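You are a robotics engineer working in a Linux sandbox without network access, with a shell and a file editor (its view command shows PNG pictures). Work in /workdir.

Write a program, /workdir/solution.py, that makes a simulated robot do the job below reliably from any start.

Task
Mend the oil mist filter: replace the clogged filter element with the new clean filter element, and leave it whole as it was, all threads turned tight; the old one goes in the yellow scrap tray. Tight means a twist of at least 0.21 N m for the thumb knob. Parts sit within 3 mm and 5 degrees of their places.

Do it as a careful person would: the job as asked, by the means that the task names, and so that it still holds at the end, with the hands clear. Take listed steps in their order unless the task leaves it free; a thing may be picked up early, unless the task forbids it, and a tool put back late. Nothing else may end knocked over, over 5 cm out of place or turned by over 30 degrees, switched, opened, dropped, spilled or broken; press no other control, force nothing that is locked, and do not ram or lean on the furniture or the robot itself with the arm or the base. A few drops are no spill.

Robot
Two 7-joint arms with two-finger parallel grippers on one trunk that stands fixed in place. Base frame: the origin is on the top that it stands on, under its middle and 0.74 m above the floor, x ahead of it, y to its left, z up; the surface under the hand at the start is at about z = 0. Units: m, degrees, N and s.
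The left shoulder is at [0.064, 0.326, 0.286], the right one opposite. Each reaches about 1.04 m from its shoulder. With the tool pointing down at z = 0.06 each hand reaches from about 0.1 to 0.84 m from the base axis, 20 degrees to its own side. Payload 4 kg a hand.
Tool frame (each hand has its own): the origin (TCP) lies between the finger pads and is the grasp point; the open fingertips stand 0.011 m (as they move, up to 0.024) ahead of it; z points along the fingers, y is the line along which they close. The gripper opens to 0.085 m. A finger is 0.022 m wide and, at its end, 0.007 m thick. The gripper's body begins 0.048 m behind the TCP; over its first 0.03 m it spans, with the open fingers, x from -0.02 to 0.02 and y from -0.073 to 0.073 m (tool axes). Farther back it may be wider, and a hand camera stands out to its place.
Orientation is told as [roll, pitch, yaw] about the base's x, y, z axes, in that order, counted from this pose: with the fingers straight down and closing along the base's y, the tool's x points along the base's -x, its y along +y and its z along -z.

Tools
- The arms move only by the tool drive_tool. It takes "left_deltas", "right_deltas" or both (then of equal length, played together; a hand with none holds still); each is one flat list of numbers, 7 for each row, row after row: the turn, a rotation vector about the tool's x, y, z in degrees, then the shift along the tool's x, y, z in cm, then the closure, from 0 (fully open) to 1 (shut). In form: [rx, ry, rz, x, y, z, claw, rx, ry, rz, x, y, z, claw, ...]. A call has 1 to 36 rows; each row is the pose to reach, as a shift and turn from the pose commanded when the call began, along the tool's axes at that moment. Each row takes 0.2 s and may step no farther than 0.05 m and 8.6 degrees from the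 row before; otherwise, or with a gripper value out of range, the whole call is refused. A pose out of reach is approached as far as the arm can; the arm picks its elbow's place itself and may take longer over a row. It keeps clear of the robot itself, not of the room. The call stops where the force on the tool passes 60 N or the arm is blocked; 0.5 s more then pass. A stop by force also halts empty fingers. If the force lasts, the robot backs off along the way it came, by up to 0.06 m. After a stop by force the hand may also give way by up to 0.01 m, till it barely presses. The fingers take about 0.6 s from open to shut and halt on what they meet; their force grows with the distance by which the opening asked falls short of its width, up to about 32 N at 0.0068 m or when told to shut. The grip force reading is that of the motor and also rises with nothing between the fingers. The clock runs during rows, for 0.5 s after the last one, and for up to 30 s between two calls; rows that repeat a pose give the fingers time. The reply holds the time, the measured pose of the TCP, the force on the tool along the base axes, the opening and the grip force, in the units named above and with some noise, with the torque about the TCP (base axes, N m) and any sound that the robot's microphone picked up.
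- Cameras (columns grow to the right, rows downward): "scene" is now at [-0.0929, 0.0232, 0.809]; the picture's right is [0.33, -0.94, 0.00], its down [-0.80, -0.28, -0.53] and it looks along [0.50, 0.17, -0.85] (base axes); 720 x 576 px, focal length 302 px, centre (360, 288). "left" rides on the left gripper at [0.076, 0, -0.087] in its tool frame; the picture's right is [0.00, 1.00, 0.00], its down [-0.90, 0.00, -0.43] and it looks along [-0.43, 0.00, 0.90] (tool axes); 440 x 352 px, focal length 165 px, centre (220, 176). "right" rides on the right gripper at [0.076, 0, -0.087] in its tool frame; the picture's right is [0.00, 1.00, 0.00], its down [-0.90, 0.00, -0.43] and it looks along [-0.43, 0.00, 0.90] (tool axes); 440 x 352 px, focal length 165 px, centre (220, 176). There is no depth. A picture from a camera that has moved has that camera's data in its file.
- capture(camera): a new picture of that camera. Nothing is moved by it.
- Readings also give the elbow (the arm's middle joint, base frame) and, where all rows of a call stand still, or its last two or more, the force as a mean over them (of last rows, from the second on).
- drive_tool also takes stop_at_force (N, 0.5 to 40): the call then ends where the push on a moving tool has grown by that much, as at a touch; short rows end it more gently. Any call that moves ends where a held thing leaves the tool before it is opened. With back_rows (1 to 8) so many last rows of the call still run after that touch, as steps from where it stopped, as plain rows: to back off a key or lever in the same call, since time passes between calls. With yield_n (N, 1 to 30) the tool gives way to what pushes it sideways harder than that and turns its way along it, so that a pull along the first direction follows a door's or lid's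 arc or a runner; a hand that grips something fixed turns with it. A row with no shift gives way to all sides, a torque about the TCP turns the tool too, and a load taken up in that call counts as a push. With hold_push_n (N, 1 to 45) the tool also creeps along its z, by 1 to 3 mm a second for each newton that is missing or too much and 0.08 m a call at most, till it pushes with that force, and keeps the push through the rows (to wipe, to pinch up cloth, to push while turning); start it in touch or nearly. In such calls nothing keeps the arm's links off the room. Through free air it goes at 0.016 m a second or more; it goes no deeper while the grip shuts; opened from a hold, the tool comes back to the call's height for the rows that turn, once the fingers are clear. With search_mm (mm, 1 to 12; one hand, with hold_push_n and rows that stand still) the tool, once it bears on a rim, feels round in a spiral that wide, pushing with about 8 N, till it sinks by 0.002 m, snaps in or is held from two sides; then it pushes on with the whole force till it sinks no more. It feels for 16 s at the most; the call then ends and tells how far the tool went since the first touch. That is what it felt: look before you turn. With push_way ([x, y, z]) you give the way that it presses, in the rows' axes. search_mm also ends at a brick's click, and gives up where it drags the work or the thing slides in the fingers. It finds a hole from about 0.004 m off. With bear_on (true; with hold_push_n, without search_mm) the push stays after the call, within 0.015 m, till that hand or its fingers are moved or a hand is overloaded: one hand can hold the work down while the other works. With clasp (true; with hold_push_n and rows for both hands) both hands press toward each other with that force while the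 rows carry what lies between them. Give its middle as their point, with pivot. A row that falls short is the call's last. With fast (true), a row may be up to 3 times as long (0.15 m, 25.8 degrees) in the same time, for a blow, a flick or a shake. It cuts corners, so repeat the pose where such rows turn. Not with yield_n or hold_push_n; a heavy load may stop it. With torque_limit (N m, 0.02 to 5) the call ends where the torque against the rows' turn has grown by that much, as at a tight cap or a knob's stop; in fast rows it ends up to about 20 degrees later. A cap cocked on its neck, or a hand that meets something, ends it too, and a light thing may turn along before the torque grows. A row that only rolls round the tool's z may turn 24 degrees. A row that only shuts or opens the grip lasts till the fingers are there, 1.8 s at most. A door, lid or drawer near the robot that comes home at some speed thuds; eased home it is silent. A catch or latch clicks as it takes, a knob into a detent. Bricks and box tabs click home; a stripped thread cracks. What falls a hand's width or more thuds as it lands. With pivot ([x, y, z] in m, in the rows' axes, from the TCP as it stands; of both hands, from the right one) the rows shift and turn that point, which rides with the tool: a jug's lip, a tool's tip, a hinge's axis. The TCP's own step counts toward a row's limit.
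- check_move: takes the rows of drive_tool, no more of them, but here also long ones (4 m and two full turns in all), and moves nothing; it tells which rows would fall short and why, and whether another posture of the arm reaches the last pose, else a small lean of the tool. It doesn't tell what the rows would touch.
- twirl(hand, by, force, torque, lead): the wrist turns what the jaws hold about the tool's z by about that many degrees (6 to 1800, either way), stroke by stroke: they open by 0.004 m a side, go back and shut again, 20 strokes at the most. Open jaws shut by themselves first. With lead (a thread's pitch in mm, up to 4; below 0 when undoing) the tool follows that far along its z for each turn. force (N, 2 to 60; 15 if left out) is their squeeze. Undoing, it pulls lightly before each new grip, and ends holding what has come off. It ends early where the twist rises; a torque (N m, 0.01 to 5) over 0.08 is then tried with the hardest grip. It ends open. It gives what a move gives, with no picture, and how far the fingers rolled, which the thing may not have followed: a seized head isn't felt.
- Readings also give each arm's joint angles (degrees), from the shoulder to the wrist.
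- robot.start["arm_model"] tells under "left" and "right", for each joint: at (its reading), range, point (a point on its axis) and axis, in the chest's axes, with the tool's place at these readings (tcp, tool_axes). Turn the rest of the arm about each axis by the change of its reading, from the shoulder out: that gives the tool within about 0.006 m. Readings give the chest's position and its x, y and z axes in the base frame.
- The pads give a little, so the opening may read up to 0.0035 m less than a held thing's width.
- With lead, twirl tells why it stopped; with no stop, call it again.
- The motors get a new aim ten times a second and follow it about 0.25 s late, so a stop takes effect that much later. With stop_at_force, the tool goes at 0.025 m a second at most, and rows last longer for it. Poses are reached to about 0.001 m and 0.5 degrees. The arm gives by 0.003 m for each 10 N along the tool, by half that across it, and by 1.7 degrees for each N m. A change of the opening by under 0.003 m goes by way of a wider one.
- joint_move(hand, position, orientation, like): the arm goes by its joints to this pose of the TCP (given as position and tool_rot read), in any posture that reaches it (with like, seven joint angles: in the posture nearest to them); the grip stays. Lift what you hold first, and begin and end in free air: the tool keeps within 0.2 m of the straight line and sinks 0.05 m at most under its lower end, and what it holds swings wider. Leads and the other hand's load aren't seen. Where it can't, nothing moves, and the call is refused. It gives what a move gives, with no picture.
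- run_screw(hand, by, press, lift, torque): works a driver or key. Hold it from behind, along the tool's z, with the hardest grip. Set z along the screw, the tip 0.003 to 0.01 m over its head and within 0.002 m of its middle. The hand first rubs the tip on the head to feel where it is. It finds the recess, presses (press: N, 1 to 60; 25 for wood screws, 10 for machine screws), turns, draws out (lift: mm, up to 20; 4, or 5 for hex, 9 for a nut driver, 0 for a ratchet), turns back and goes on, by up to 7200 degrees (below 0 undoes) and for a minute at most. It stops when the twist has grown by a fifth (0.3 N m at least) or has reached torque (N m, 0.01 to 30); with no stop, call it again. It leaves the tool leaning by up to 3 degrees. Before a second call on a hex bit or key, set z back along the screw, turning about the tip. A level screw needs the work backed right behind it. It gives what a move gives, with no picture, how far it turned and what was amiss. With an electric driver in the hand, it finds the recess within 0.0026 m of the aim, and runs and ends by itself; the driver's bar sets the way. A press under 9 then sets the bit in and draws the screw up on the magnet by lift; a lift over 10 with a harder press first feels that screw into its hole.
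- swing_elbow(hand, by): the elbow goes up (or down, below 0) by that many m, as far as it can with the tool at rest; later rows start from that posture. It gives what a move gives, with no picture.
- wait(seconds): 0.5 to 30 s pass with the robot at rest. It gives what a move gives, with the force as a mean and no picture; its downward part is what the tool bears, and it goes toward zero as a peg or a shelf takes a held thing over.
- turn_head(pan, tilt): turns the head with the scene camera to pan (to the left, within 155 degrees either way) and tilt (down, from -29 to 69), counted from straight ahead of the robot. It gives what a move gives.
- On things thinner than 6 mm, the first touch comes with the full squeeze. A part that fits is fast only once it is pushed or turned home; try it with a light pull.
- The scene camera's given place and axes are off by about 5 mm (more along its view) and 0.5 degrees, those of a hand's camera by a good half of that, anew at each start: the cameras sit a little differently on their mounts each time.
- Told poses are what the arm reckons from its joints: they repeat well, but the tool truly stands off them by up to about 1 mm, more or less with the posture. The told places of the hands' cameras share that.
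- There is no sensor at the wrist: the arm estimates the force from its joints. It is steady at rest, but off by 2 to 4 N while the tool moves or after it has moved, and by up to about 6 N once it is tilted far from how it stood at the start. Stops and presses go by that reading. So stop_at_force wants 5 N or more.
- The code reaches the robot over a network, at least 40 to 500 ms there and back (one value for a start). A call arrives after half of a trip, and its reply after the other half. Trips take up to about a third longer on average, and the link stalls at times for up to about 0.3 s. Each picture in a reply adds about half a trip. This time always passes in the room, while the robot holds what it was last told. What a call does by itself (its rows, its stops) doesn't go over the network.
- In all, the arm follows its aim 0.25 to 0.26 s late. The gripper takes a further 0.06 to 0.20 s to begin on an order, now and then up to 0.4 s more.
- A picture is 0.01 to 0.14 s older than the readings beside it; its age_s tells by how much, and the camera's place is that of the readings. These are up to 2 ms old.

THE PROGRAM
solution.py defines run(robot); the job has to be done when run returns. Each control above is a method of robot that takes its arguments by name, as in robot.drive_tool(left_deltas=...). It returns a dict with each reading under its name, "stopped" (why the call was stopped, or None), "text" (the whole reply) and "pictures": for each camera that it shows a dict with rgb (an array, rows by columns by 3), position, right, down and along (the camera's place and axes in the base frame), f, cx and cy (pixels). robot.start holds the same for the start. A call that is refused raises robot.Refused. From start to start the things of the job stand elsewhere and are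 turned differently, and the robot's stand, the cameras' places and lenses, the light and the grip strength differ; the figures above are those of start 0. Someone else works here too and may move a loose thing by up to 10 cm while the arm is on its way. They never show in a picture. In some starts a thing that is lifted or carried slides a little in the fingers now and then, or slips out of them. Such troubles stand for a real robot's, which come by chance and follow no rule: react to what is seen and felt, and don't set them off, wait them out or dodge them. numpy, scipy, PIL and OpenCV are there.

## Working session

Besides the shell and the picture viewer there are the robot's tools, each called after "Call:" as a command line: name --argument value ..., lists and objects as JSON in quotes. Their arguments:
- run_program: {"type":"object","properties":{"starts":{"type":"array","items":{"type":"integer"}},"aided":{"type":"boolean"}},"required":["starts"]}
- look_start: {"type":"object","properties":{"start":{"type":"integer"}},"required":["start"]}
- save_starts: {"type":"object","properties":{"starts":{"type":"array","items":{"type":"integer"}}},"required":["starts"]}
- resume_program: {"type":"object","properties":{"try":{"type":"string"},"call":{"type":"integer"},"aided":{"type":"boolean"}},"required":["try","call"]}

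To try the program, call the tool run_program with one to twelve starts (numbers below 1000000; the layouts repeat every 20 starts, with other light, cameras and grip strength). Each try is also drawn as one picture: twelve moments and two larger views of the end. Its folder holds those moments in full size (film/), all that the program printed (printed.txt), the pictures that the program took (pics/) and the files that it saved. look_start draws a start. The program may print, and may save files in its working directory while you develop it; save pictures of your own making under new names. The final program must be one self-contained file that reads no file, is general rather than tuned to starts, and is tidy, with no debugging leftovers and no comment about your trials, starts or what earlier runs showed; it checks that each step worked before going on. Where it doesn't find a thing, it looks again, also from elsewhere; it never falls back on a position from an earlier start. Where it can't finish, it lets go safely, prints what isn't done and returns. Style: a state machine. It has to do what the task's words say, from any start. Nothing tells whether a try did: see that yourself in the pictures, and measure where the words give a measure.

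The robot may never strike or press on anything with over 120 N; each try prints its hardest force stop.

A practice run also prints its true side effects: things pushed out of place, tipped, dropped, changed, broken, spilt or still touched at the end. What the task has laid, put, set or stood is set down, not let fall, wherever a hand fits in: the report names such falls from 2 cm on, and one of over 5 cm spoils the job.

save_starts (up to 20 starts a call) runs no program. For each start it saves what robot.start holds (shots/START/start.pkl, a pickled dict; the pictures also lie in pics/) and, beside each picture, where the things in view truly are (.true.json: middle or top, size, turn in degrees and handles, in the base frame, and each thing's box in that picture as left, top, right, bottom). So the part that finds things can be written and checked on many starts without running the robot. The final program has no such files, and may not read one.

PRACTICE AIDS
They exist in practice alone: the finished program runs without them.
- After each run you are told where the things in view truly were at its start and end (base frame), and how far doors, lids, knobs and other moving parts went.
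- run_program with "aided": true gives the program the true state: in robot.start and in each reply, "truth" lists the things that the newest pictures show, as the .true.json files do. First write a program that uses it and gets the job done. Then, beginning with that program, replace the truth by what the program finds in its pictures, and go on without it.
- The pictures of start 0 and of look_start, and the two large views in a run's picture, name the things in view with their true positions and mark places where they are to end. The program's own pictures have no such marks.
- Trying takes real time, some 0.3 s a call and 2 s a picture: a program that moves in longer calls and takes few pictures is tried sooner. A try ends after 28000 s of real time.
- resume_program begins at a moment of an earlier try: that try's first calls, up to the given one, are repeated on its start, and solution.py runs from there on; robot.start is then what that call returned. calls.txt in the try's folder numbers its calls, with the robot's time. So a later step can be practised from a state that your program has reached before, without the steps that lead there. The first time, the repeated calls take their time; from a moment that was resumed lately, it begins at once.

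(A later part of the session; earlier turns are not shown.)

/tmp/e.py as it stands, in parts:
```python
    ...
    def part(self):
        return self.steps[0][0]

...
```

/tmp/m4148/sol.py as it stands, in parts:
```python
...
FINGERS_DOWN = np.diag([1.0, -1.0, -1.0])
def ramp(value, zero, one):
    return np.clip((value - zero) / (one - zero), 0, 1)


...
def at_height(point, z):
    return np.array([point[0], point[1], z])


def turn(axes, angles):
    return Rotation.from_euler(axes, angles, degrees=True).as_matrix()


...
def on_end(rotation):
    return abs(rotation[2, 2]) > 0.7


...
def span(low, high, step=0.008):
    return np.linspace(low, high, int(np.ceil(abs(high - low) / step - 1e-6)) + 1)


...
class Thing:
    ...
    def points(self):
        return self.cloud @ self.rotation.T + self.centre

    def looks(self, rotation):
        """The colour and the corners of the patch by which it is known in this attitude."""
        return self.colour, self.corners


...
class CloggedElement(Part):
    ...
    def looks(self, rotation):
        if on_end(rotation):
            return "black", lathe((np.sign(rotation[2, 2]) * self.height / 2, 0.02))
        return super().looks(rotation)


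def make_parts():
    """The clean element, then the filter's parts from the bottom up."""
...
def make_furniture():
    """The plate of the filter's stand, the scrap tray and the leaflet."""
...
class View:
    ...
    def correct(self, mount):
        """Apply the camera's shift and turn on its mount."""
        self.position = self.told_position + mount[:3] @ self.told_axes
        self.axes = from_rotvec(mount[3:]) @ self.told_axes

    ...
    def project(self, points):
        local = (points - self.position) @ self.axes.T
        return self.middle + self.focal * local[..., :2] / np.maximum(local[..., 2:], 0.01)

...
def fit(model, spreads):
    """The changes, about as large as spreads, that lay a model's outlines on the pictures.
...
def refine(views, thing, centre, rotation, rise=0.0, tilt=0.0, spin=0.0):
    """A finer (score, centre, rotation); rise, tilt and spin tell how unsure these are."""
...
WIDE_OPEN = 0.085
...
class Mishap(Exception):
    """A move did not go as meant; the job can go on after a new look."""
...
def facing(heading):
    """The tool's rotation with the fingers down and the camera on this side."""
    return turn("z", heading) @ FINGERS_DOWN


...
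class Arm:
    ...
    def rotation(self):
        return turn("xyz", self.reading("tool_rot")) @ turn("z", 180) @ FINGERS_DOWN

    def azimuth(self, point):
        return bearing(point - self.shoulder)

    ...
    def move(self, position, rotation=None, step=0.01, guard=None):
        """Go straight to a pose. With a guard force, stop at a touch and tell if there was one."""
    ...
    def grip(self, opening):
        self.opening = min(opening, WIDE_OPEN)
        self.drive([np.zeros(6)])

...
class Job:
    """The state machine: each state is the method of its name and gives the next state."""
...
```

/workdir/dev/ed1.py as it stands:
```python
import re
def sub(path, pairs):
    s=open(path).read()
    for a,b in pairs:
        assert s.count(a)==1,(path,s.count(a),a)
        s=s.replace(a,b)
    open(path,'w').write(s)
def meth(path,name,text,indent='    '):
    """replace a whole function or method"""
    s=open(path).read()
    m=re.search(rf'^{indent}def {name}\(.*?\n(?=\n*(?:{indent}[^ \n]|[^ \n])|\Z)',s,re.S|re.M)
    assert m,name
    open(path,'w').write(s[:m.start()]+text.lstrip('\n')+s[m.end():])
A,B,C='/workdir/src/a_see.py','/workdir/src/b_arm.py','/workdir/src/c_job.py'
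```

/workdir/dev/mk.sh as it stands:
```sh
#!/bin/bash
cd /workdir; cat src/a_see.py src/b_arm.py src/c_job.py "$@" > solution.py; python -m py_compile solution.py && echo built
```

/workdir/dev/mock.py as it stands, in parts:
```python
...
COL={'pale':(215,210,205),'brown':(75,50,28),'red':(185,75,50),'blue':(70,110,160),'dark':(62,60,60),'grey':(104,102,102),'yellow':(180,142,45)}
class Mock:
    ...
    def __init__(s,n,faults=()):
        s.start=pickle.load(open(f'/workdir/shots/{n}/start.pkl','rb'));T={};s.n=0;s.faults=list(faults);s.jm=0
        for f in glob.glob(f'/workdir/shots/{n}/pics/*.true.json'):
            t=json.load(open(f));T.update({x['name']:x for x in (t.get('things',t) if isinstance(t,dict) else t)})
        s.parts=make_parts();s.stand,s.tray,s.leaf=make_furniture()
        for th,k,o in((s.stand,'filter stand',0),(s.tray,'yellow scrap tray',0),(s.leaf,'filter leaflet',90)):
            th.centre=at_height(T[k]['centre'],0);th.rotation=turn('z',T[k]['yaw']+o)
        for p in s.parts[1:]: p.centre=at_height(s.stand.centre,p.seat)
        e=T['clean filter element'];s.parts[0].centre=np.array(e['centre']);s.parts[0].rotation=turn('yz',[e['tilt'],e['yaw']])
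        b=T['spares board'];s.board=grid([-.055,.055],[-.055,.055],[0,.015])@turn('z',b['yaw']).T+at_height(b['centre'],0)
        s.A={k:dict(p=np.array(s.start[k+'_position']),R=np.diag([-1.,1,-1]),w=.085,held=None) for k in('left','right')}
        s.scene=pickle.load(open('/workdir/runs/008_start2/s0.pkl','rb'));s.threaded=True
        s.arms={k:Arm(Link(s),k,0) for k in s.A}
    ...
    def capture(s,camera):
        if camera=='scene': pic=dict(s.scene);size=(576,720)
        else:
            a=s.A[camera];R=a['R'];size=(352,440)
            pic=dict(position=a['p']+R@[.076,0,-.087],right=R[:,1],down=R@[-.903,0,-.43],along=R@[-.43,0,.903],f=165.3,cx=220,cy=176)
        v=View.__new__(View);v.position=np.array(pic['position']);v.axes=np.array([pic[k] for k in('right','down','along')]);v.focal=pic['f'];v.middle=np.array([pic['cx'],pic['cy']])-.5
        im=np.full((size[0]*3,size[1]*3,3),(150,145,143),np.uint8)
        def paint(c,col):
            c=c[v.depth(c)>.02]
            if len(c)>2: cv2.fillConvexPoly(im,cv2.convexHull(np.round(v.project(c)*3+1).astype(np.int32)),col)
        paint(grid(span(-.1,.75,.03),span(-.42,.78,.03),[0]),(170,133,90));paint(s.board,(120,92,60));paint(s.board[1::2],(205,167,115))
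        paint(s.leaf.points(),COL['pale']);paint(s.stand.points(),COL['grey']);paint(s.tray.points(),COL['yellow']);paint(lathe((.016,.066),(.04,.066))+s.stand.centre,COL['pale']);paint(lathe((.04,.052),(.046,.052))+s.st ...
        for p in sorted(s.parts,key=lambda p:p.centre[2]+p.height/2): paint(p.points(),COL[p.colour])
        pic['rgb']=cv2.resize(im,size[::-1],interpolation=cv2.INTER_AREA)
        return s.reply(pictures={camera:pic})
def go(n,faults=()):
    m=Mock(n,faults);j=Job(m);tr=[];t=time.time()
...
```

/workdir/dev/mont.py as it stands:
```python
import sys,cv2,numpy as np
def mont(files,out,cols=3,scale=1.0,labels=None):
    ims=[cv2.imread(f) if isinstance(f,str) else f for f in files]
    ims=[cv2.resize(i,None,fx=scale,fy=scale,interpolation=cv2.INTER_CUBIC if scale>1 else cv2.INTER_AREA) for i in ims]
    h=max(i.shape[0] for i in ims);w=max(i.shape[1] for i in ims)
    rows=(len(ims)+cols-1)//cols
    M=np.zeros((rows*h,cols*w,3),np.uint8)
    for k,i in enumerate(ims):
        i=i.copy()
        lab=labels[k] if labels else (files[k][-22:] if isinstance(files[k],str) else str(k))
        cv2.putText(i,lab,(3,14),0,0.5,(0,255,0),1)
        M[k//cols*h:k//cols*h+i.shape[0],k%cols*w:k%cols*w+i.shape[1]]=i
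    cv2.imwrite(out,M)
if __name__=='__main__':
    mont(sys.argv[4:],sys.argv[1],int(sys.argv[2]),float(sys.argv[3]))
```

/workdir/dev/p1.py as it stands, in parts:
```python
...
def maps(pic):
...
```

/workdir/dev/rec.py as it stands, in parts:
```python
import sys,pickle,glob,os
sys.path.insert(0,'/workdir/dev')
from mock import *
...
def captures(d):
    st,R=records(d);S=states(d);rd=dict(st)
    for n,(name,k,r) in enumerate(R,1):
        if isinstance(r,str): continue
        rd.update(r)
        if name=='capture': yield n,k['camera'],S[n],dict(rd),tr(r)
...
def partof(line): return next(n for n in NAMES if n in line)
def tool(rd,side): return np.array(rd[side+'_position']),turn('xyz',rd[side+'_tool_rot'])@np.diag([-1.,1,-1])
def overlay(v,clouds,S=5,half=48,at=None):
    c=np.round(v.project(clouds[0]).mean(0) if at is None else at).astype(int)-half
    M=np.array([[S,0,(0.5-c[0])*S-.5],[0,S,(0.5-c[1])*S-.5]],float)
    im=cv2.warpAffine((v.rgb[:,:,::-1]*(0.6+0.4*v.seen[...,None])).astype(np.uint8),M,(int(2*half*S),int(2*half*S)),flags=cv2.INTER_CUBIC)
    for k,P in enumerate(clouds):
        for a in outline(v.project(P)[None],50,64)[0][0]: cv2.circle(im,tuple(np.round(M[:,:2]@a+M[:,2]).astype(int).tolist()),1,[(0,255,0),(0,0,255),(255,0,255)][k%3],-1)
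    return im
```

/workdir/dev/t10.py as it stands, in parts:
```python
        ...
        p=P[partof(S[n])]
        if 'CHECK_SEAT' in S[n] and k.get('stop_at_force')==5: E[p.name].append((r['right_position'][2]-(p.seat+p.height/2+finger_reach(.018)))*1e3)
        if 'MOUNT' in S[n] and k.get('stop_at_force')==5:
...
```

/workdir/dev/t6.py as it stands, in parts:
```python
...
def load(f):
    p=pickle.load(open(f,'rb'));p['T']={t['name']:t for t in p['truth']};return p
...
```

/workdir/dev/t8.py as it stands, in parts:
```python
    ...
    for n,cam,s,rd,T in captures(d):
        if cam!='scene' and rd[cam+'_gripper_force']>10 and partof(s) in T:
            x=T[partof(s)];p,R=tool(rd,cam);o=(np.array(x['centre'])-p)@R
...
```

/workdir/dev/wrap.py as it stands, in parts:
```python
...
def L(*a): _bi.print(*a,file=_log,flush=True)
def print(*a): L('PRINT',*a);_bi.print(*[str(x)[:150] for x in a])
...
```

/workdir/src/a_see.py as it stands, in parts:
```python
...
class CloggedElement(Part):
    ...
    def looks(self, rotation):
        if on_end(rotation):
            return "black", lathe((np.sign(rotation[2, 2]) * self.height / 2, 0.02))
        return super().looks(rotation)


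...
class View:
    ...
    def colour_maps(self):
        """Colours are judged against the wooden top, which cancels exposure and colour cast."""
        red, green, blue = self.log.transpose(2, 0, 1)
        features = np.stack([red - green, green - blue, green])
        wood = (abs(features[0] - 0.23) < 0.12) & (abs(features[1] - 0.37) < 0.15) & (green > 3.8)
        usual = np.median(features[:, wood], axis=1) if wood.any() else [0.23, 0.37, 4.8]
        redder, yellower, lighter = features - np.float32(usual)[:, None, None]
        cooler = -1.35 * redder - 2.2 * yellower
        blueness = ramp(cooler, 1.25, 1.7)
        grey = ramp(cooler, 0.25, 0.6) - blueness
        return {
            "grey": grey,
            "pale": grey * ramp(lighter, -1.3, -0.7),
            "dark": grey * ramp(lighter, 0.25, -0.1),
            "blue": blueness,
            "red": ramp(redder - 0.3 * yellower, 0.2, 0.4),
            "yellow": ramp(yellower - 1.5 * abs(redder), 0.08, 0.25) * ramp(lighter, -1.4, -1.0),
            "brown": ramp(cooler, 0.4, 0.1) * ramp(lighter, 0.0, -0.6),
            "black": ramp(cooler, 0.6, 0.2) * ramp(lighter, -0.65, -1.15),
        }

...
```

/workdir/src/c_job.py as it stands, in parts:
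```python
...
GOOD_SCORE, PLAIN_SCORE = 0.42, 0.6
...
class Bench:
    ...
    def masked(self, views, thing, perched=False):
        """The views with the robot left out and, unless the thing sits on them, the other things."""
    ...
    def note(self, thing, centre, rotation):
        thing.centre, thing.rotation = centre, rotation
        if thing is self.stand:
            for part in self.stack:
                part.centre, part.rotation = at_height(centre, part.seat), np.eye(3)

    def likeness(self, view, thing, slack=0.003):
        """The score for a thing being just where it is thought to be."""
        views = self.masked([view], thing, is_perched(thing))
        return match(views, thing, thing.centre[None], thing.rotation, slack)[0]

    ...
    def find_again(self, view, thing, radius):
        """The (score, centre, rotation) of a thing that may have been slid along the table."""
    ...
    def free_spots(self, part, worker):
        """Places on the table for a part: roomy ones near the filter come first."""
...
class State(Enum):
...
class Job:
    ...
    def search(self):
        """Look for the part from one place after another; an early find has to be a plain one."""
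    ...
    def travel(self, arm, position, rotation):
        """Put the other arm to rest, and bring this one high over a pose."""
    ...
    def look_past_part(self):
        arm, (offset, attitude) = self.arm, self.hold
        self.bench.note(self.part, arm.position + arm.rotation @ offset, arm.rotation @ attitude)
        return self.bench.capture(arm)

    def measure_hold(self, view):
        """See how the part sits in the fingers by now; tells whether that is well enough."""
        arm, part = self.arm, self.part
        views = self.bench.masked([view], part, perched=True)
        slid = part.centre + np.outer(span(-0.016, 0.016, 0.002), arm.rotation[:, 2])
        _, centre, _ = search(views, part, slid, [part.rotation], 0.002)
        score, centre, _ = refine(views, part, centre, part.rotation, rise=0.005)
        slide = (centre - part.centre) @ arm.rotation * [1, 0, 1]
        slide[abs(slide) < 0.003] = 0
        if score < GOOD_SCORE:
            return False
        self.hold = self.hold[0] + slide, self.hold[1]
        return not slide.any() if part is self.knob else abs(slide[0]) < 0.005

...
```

```bash
cd /workdir; export OMP_NUM_THREADS=1; python - <<'EOF'
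s=open('dev/mock.py').read()
s=s.replace("""p.height/2): paint(p.points(),COL[p.colour])
""","""p.height/2):
            paint(p.points(),COL[p.colour])
            if p is s.parts[1] and on_end(p.rotation): paint(p.points(),(125,88,45));paint(p.looks(p.rotation)[1]@p.rotation.T+p.centre,(35,20,5))
""")
open('dev/mock.py','w').write(s)
EOF
cat >> dev/rec.py <<'EOF'
def mount_of(d,side='right'):
    """camera mount from the calibration pictures"""
    cs=[c for c in captures(d) if 'CALIBRATE' in c[2] and c[1]==side][:4]
    if not cs: return np.zeros(6)
    st=make_furniture()[0];kn=make_parts()[-1];t=cs[-1][4]['filter stand'];st.centre=at_height(t['centre'],0);st.rotation=turn('z',t['yaw']);kn.centre=at_height(st.centre,kn.seat)
    views=[viewof(c) for c in cs]
    def model(ch):
        o=[]
        for v in views:
            v.correct(ch[3:]);o+=[(v,t.colour,t.corners@(turn('z',ch[2])@t.rotation).T+t.centre+[*ch[:2],0]) for t in (st,kn)]
        return o
    return fit(model,[.01,.01,5]+[.003]*3+[.3]*3)[3:]
def jobof(c,mount=None):
    class R:
        start=c[3];Refused=KeyError
        def capture(s,camera): return c[3]
    j=Job(R());b=j.bench
    for th,k,o in((b.stand,'filter stand',0),(b.tray,'yellow scrap tray',0),(b.leaflet,'filter leaflet',90)):
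        b.note(th,*((at_height(c[4][k]['centre'],0),turn('z',c[4][k]['yaw']+o)) if k in c[4] else (np.array([2.,2,0]),np.eye(3))))
    if mount is not None: j.arms[0].mount=mount
    return j
def viewof(c,mount=None):
    j=jobof(c,mount);return j.bench.capture({'right':j.arms[0],'left':j.arms[1],'scene':None}[c[1]])
EOF
cat > dev/t11.py <<'EOF'
from rec import *
for d in sorted(glob.glob(sys.argv[1])):
    m=mount_of(d);out=[];o2=[]
    for c in captures(d):
        n,cam,s,rd,T=c
        if cam!='right' or partof(s) not in T: continue
        x=T[partof(s)];j=jobof(c,m);j.part=next(p for p in j.bench.parts if p.name==partof(s))
        if rd[cam+'_gripper_force']>10 and j.part is not j.clogged:
            p,R=tool(rd,cam);o=(np.array(x['centre'])-p)@R
            h=np.array(s.split('hold [')[1].split(']')[0].split(),float);j.hold=h,FINGERS_DOWN
            v=j.look_past_part();part=j.part;views=j.bench.masked([v],part,True)
            slid=part.centre+np.outer(span(-.016,.016,.002),R[:,2])
            _,cc,_=search(views,part,slid,[part.rotation],.002);sc,cc,_=refine(views,part,cc,part.rotation,rise=.005)
            sl=(cc-part.centre)@R*1e3;e=(o-h)*1e3
            if abs(e).max()>2 or x['tilt']>2 or abs(sl[::2]).max()>2.2 or sc<.55: out.append(f"{partof(s)[:4]} true({e[0]:.0f},{e[2]:.0f},t{x['tilt']}) seen({sl[0]:.1f},{sl[2]:.1f},{sc:.2f});")
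        elif j.part is j.clogged and rd[cam+'_gripper_force']<10 and x['centre'][2]<.04:
            j.part.centre=np.array(x['centre']);v=j.bench.capture(j.arm)
            sc,cc,_=j.bench.find_again(v,j.part,.12);o2.append(f'{sc:.2f} {(cc-j.part.centre)[:2]*1e3} L{j.bench.likeness(v,j.part,.012):.2f}')
    print(d[5:],*out);print('      bore',*o2)
EOF
(timeout 300 python -W ignore dev/mock.py 0 1 14 &  python -W ignore dev/t11.py 'runs/010_start*' > /tmp/o.txt; wait; cat /tmp/o.txt)
```

```text
The filter is whole and tight, with the clean element in it and the old one in the tray.
0 () OK 344 calls 2 jm 17 s survey calibrate search study agl set_down | approach unscrew lift set_down | agl set_down | agl set_down | agl set_down | agl set_down | agl set_down | agl mount check_seat | agl mount check_seat | agl mount check_seat | agl mount check_seat | agl mount check_seat | agl mount tighten check_seat | approach | finish
The filter is whole and tight, with the clean element in it and the old one in the tray.
1 () OK 359 calls 6 jm 12 s survey calibrate search study agl turn_up set_down | approach unscrew lift set_down | agl set_down | agl set_down | agl set_down | agl set_down | agl set_down | agl mount check_seat | agl mount check_seat | agl mount check_seat | agl mount check_seat | agl mount check_seat | agl mount tighten check_seat | approach | finish
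The filter is whole and tight, with the clean element in it and the old one in the tray.
14 () OK 386 calls 2 jm 18 s survey calibrate search study agl set_down | approach unscrew lift set_down | agl set_down | agl set_down | agl set_down | agl set_down | agl set_down | agl mount check_seat | agl mount check_seat | agl mount check_seat | agl mount check_seat | agl mount check_seat | agl mount tighten check_seat | approach | finish
010_start0 thum true(1,-1,t0) seen(-2.5,0.9,0.40); vent true(0,-2,t1) seen(-0.8,-1.3,0.71); vent true(-0,-3,t10) seen(-1.9,-1.5,0.77); filt true(-0,-1,t1) seen(2.7,-13.4,0.23); clea true(1,-0,t1) seen(-0.1,0.4,0.54); filt true(1,-0,t1) seen(-0.6,1.2,0.49); thum true(1,1,t1) seen(0.3,0.6,0.44);
      bore 1.00 [-1.4  0. ] L0.99 1.00 [-0.9  0.3] L1.00 0.71 [-1.3 -0.1] L0.91 0.98 [-1.3  0.1] L1.00 1.00 [-1.1 -0.3] L1.00 0.90 [-1.1 -0.2] L1.00 0.77 [-1.2 -0.1] L0.98 1.00 [-0.8  0.3] L0.99 1.00 [-0.8  0.1] L1.00
010_start1 thum true(0,2,t0) seen(-2.9,4.6,0.57); filt true(1,4,t0) seen(-0.7,5.8,0.82); seal true(0,4,t15) seen(3.9,-3.0,0.76); seal true(1,-8,t0) seen(-0.0,-7.5,0.67);
      bore 1.00 [ 0.3 -0.2] L1.00
010_start14
      bore
010_start15 clea true(1,-0,t0) seen(-0.6,0.0,0.52); thum true(1,-0,t2) seen(1.0,-0.2,0.43);
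      bore 1.00 [-1.5 -0.1] L0.98 1.00 [-1.  -0.5] L1.00
010_start17 thum true(-0,1,t0) seen(-0.7,2.1,0.52); clea true(-1,-1,t0) seen(-0.2,-0.7,0.53); thum true(-0,-1,t1) seen(1.5,-1.4,0.51);
      bore 0.99 [0.  0.4] L1.00 1.00 [0.2 0.6] L1.00
010_start19 thum true(-1,0,t0) seen(-1.4,2.6,0.56); clea true(-0,0,t1) seen(-0.0,0.2,0.55); filt true(-1,0,t0) seen(-1.4,0.9,0.54); thum true(1,-1,t0) seen(0.1,-0.2,0.52);
      bore 0.99 [-0.   0.2] L1.00 1.00 [0.5 0.5] L1.00
010_start2 thum true(-0,-0,t0) seen(-2.0,0.4,0.44); filt true(1,0,t0) seen(-1.0,0.6,0.45); char true(2,-0,t0) seen(0.5,-0.3,0.78); vent true(1,2,t1) seen(-1.1,4.0,0.77); thum true(2,-0,t0) seen(0.6,-0.4,0.48);
      bore 1.00 [-0.7 -1.6] L1.00 1.00 [-0.8 -1.5] L1.00
010_start3 thum true(-0,1,t0) seen(-1.1,2.6,0.43); clea true(-1,0,t0) seen(0.3,-0.9,0.48); thum true(-1,-1,t2) seen(-1.0,1.1,0.52); thum true(1,-3,t1) seen(-0.8,0.0,0.52); thum true(1,-2,t1) seen(0.4,0.0,0.45); thum true(-0,0,t1) seen(-0.9,1.4,0.52); thum true(-0,-10,t1) seen(-1.1,-8.6,0.49);
      bore 1.00 [1.  0.5] L1.00
010_start4 thum true(-1,-0,t0) seen(-2.8,0.1,0.55); vent true(2,-5,t2) seen(0.8,-6.2,0.78); thum true(1,-1,t2) seen(0.8,-0.8,0.48);
      bore 1.00 [-1.1 -0.4] L1.00 1.00 [-0.3 -0.5] L1.00
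010_start5 thum true(1,-1,t0) seen(-2.2,-0.9,0.48); filt true(-0,0,t0) seen(-2.3,1.9,0.64);
      bore 0.93 [-1.5 -0.3] L1.00 0.94 [-1.2 -0.2] L1.00 0.67 [-1.3 -0. ] L0.96 0.65 [-1.4 -0.5] L0.99 0.92 [-1.3 -0.1] L1.00 0.58 [-1.2 -0.1] L0.94 0.74 [-1.4 -0.5] L1.00 0.92 [-1.6 -0.1] L0.98 0.88 [-1.3  0.1] L1.00 0.41 [-1.8 -0.3] L0.93 0.89 [-1.3 -0.2] L1.00 0.91 [-1.5  0. ] L1.00
010_start6 thum true(-1,-0,t0) seen(-3.6,2.6,0.54); clea true(0,-1,t0) seen(-0.1,0.0,0.47); thum true(-1,0,t1) seen(-1.1,0.6,0.53);
      bore 1.00 [0.6 0.9] L0.96 1.00 [0.3 1.1] L1.00
010_start9 thum true(1,1,t2) seen(-0.8,3.2,0.49); filt true(-0,-0,t0) seen(-2.2,1.6,0.60); thum true(0,-1,t1) seen(-0.5,1.1,0.49);
      bore 0.99 [-1.2 -0.5] L1.00 1.00 [-1.2 -0.2] L1.00
```

```bash
cd /workdir; export OMP_NUM_THREADS=1; cat > dev/t12.py <<'EOF'
from rec import *
ims=[];labs=[]
def add(v,part,lab):
    col,c=part.looks(part.rotation);c=c@part.rotation.T+part.centre;P=part.points()
    half=int(np.ptp(v.project(P),axis=0).max()*.75)+2;S=100/half;at=v.project(P).mean(0)
    a=overlay(v,[],S,half,at);v.rgb=np.dstack([v.maps[col]*255]*3);b=overlay(v,[c],S,half,at)
    ims.append(np.vstack([a,b]));labs.append(lab)
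for d in ['runs/010_start0','runs/010_start5','runs/010_start2']:
    m=mount_of(d);k=0
    for c in captures(d):
        n,cam,s,rd,T=c
        if cam!='right' or partof(s) not in T: continue
        x=T[partof(s)];j=jobof(c,m);part=j.part=next(p for p in j.bench.parts if p.name==partof(s));part.centre=np.array(x['centre'])
        v=j.bench.capture(j.arm)
        if 'MOUNT' in s and part.name[:4] in('thum','filt','clea') and '5' not in d[10:]: add(v,part,f'{d[9:]} {n}')
        elif part is j.clogged and x['centre'][2]<.04 and j.bench.find_again(v,part,.02)[0]<.72: add(v,part,f'{d[9:]} {n}')
mont(ims[:12],'v/a.png',6,labels=labs)
EOF
python -W ignore dev/t12.py
```

```text
(no output)
```

View /workdir/v/a.png

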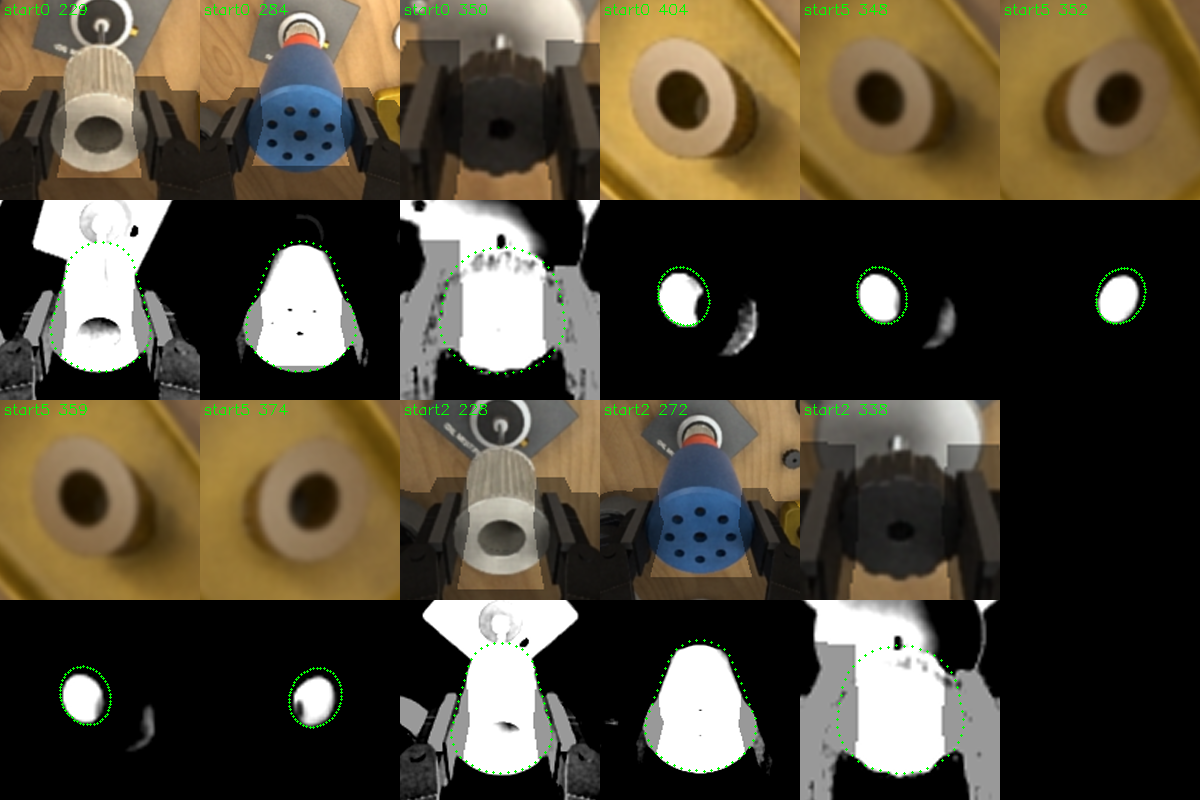

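```bash
cd /workdir; export OMP_NUM_THREADS=1; cat > /tmp/e.py <<'EOF'
import sys;sys.path.insert(0,'/workdir/dev')
from ed1 import *
sub(A,[('self.height / 2, 0.02))','self.height / 2, 0.019))'),('ramp(cooler, 0.6, 0.2) * ramp(lighter, -0.65, -1.15)','ramp(cooler, 0.8, 0.4) * ramp(lighter, -0.5, -1.0)')])
sub(C,[('''        slide[abs(slide) < 0.003] = 0
        if score < GOOD_SCORE:
            return False
''','''        slide *= (abs(slide) > 0.003) & (score > 0.7 * GOOD_SCORE)
''')])
import pickle
T={n:pickle.load(open(f'/workdir/shots/{n}/start.pkl','rb'))['right_position'] for n in range(20)}
open('/workdir/dev/faults.py','w').write(f'''
_STARTS={T!r}
'''+'''
MAXCALLS=1100;MAXTIME=3600
PLANS={}
def setup(j,p):
    n=min(_STARTS,key=lambda k:np.linalg.norm(np.subtract(_STARTS[k],p.start['right_position'])))
    plan=list(PLANS.get(n,[]));L('PLAN',n,plan)
    lift=j.lift
    def lifted():
        nxt=lift()
        for f in plan:
            kind,name,goal=f[:3]
            if name in j.part.name and j.goal.name==goal and nxt is not State.TURN_UP:
                plan.remove(f);L('FAULT',f)
                if kind=='flip': return State.TURN_UP
                where,off,z,tilt=f[3:];a=j.arm
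                c={'stand':j.bench.stand.centre,'tray':j.bench.tray.centre}.get(where)
                if c is None: c=j.bench.free_spots(j.part,j.worker)[0]
                c=c+turn('z',a.azimuth(c))@[*off,0];R=facing(a.azimuth(c))
                j.travel(a,c,R);R=R@turn('y',tilt)
                try: a.move(a.position,R);a.move(at_height(c,z)-R@j.hold[0],R)
                except Mishap: pass
                a.grip(WIDE_OPEN);a.move(at_height(a.position,.2),facing(a.azimuth(c)));a.grip(0)
                raise Mishap('injected drop')
        return nxt
    j.lift=lifted
''')
EOF
python /tmp/e.py; cat > /tmp/plan.py <<'EOF'
def _fl(*names): return [('flip',n,g) for n in names for g in ('TABLE','ROD')]
PLANS={15:_fl('knob','hood','housing')+[('drop','clogged','TRAY','free',(0,0),.09,55)],
 17:_fl('knob','hood','housing')+[('drop','clogged','TRAY','tray',(0,0),.10,55)],
 4:_fl('knob','hood','housing','charcoal','seal')+[('drop','clogged','TRAY','free',(0,0),.05,0)],
 6:_fl('knob','hood','housing')+[('drop','clogged','TRAY','stand',(-.09,0),.2,40)]}
EOF
dev/mk.sh dev/wrap.py dev/faults.py /tmp/plan.py; python -W ignore dev/t11.py 'runs/010_start[05]' | grep bore; python - <<'EOF'
import sys;sys.path.insert(0,'/workdir/dev')
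from mock import *
R=facing(0)@turn('y',55);print(R[:,2])
EOF
```

```text
built
      bore 1.00 [-1.3  0.1] L0.98 1.00 [-0.8  0.3] L1.00 0.86 [-1.2  0.5] L0.96 1.00 [-0.9  0.2] L1.00 1.00 [-1.1 -0.2] L1.00 0.99 [-0.9  0.3] L1.00 0.94 [-0.8 -0.1] L1.00 1.00 [-0.7  0.3] L0.99 1.00 [-0.7  0.2] L0.99
      bore 1.00 [-1.3  0. ] L1.00 1.00 [-1.1 -0.1] L1.00 0.96 [-1.2  0.2] L1.00 0.97 [-1.4 -0.2] L1.00 1.00 [-1.1  0.1] L1.00 0.92 [-1.2  0.3] L0.99 0.98 [-1.4 -0.3] L1.00 1.00 [-1.5  0. ] L1.00 1.00 [-1.2  0.1] L1.00 0.86 [-1.3 -0.2] L1.00 1.00 [-1.2  0. ] L1.00 1.00 [-1.2  0.2] L1.00
[ 0.81915204  0.         -0.57357644]
```

```bash
cd /workdir; sed -i 's/,55)/,47)/g' /tmp/plan.py; dev/mk.sh dev/wrap.py dev/faults.py /tmp/plan.py
```

```text
built
```

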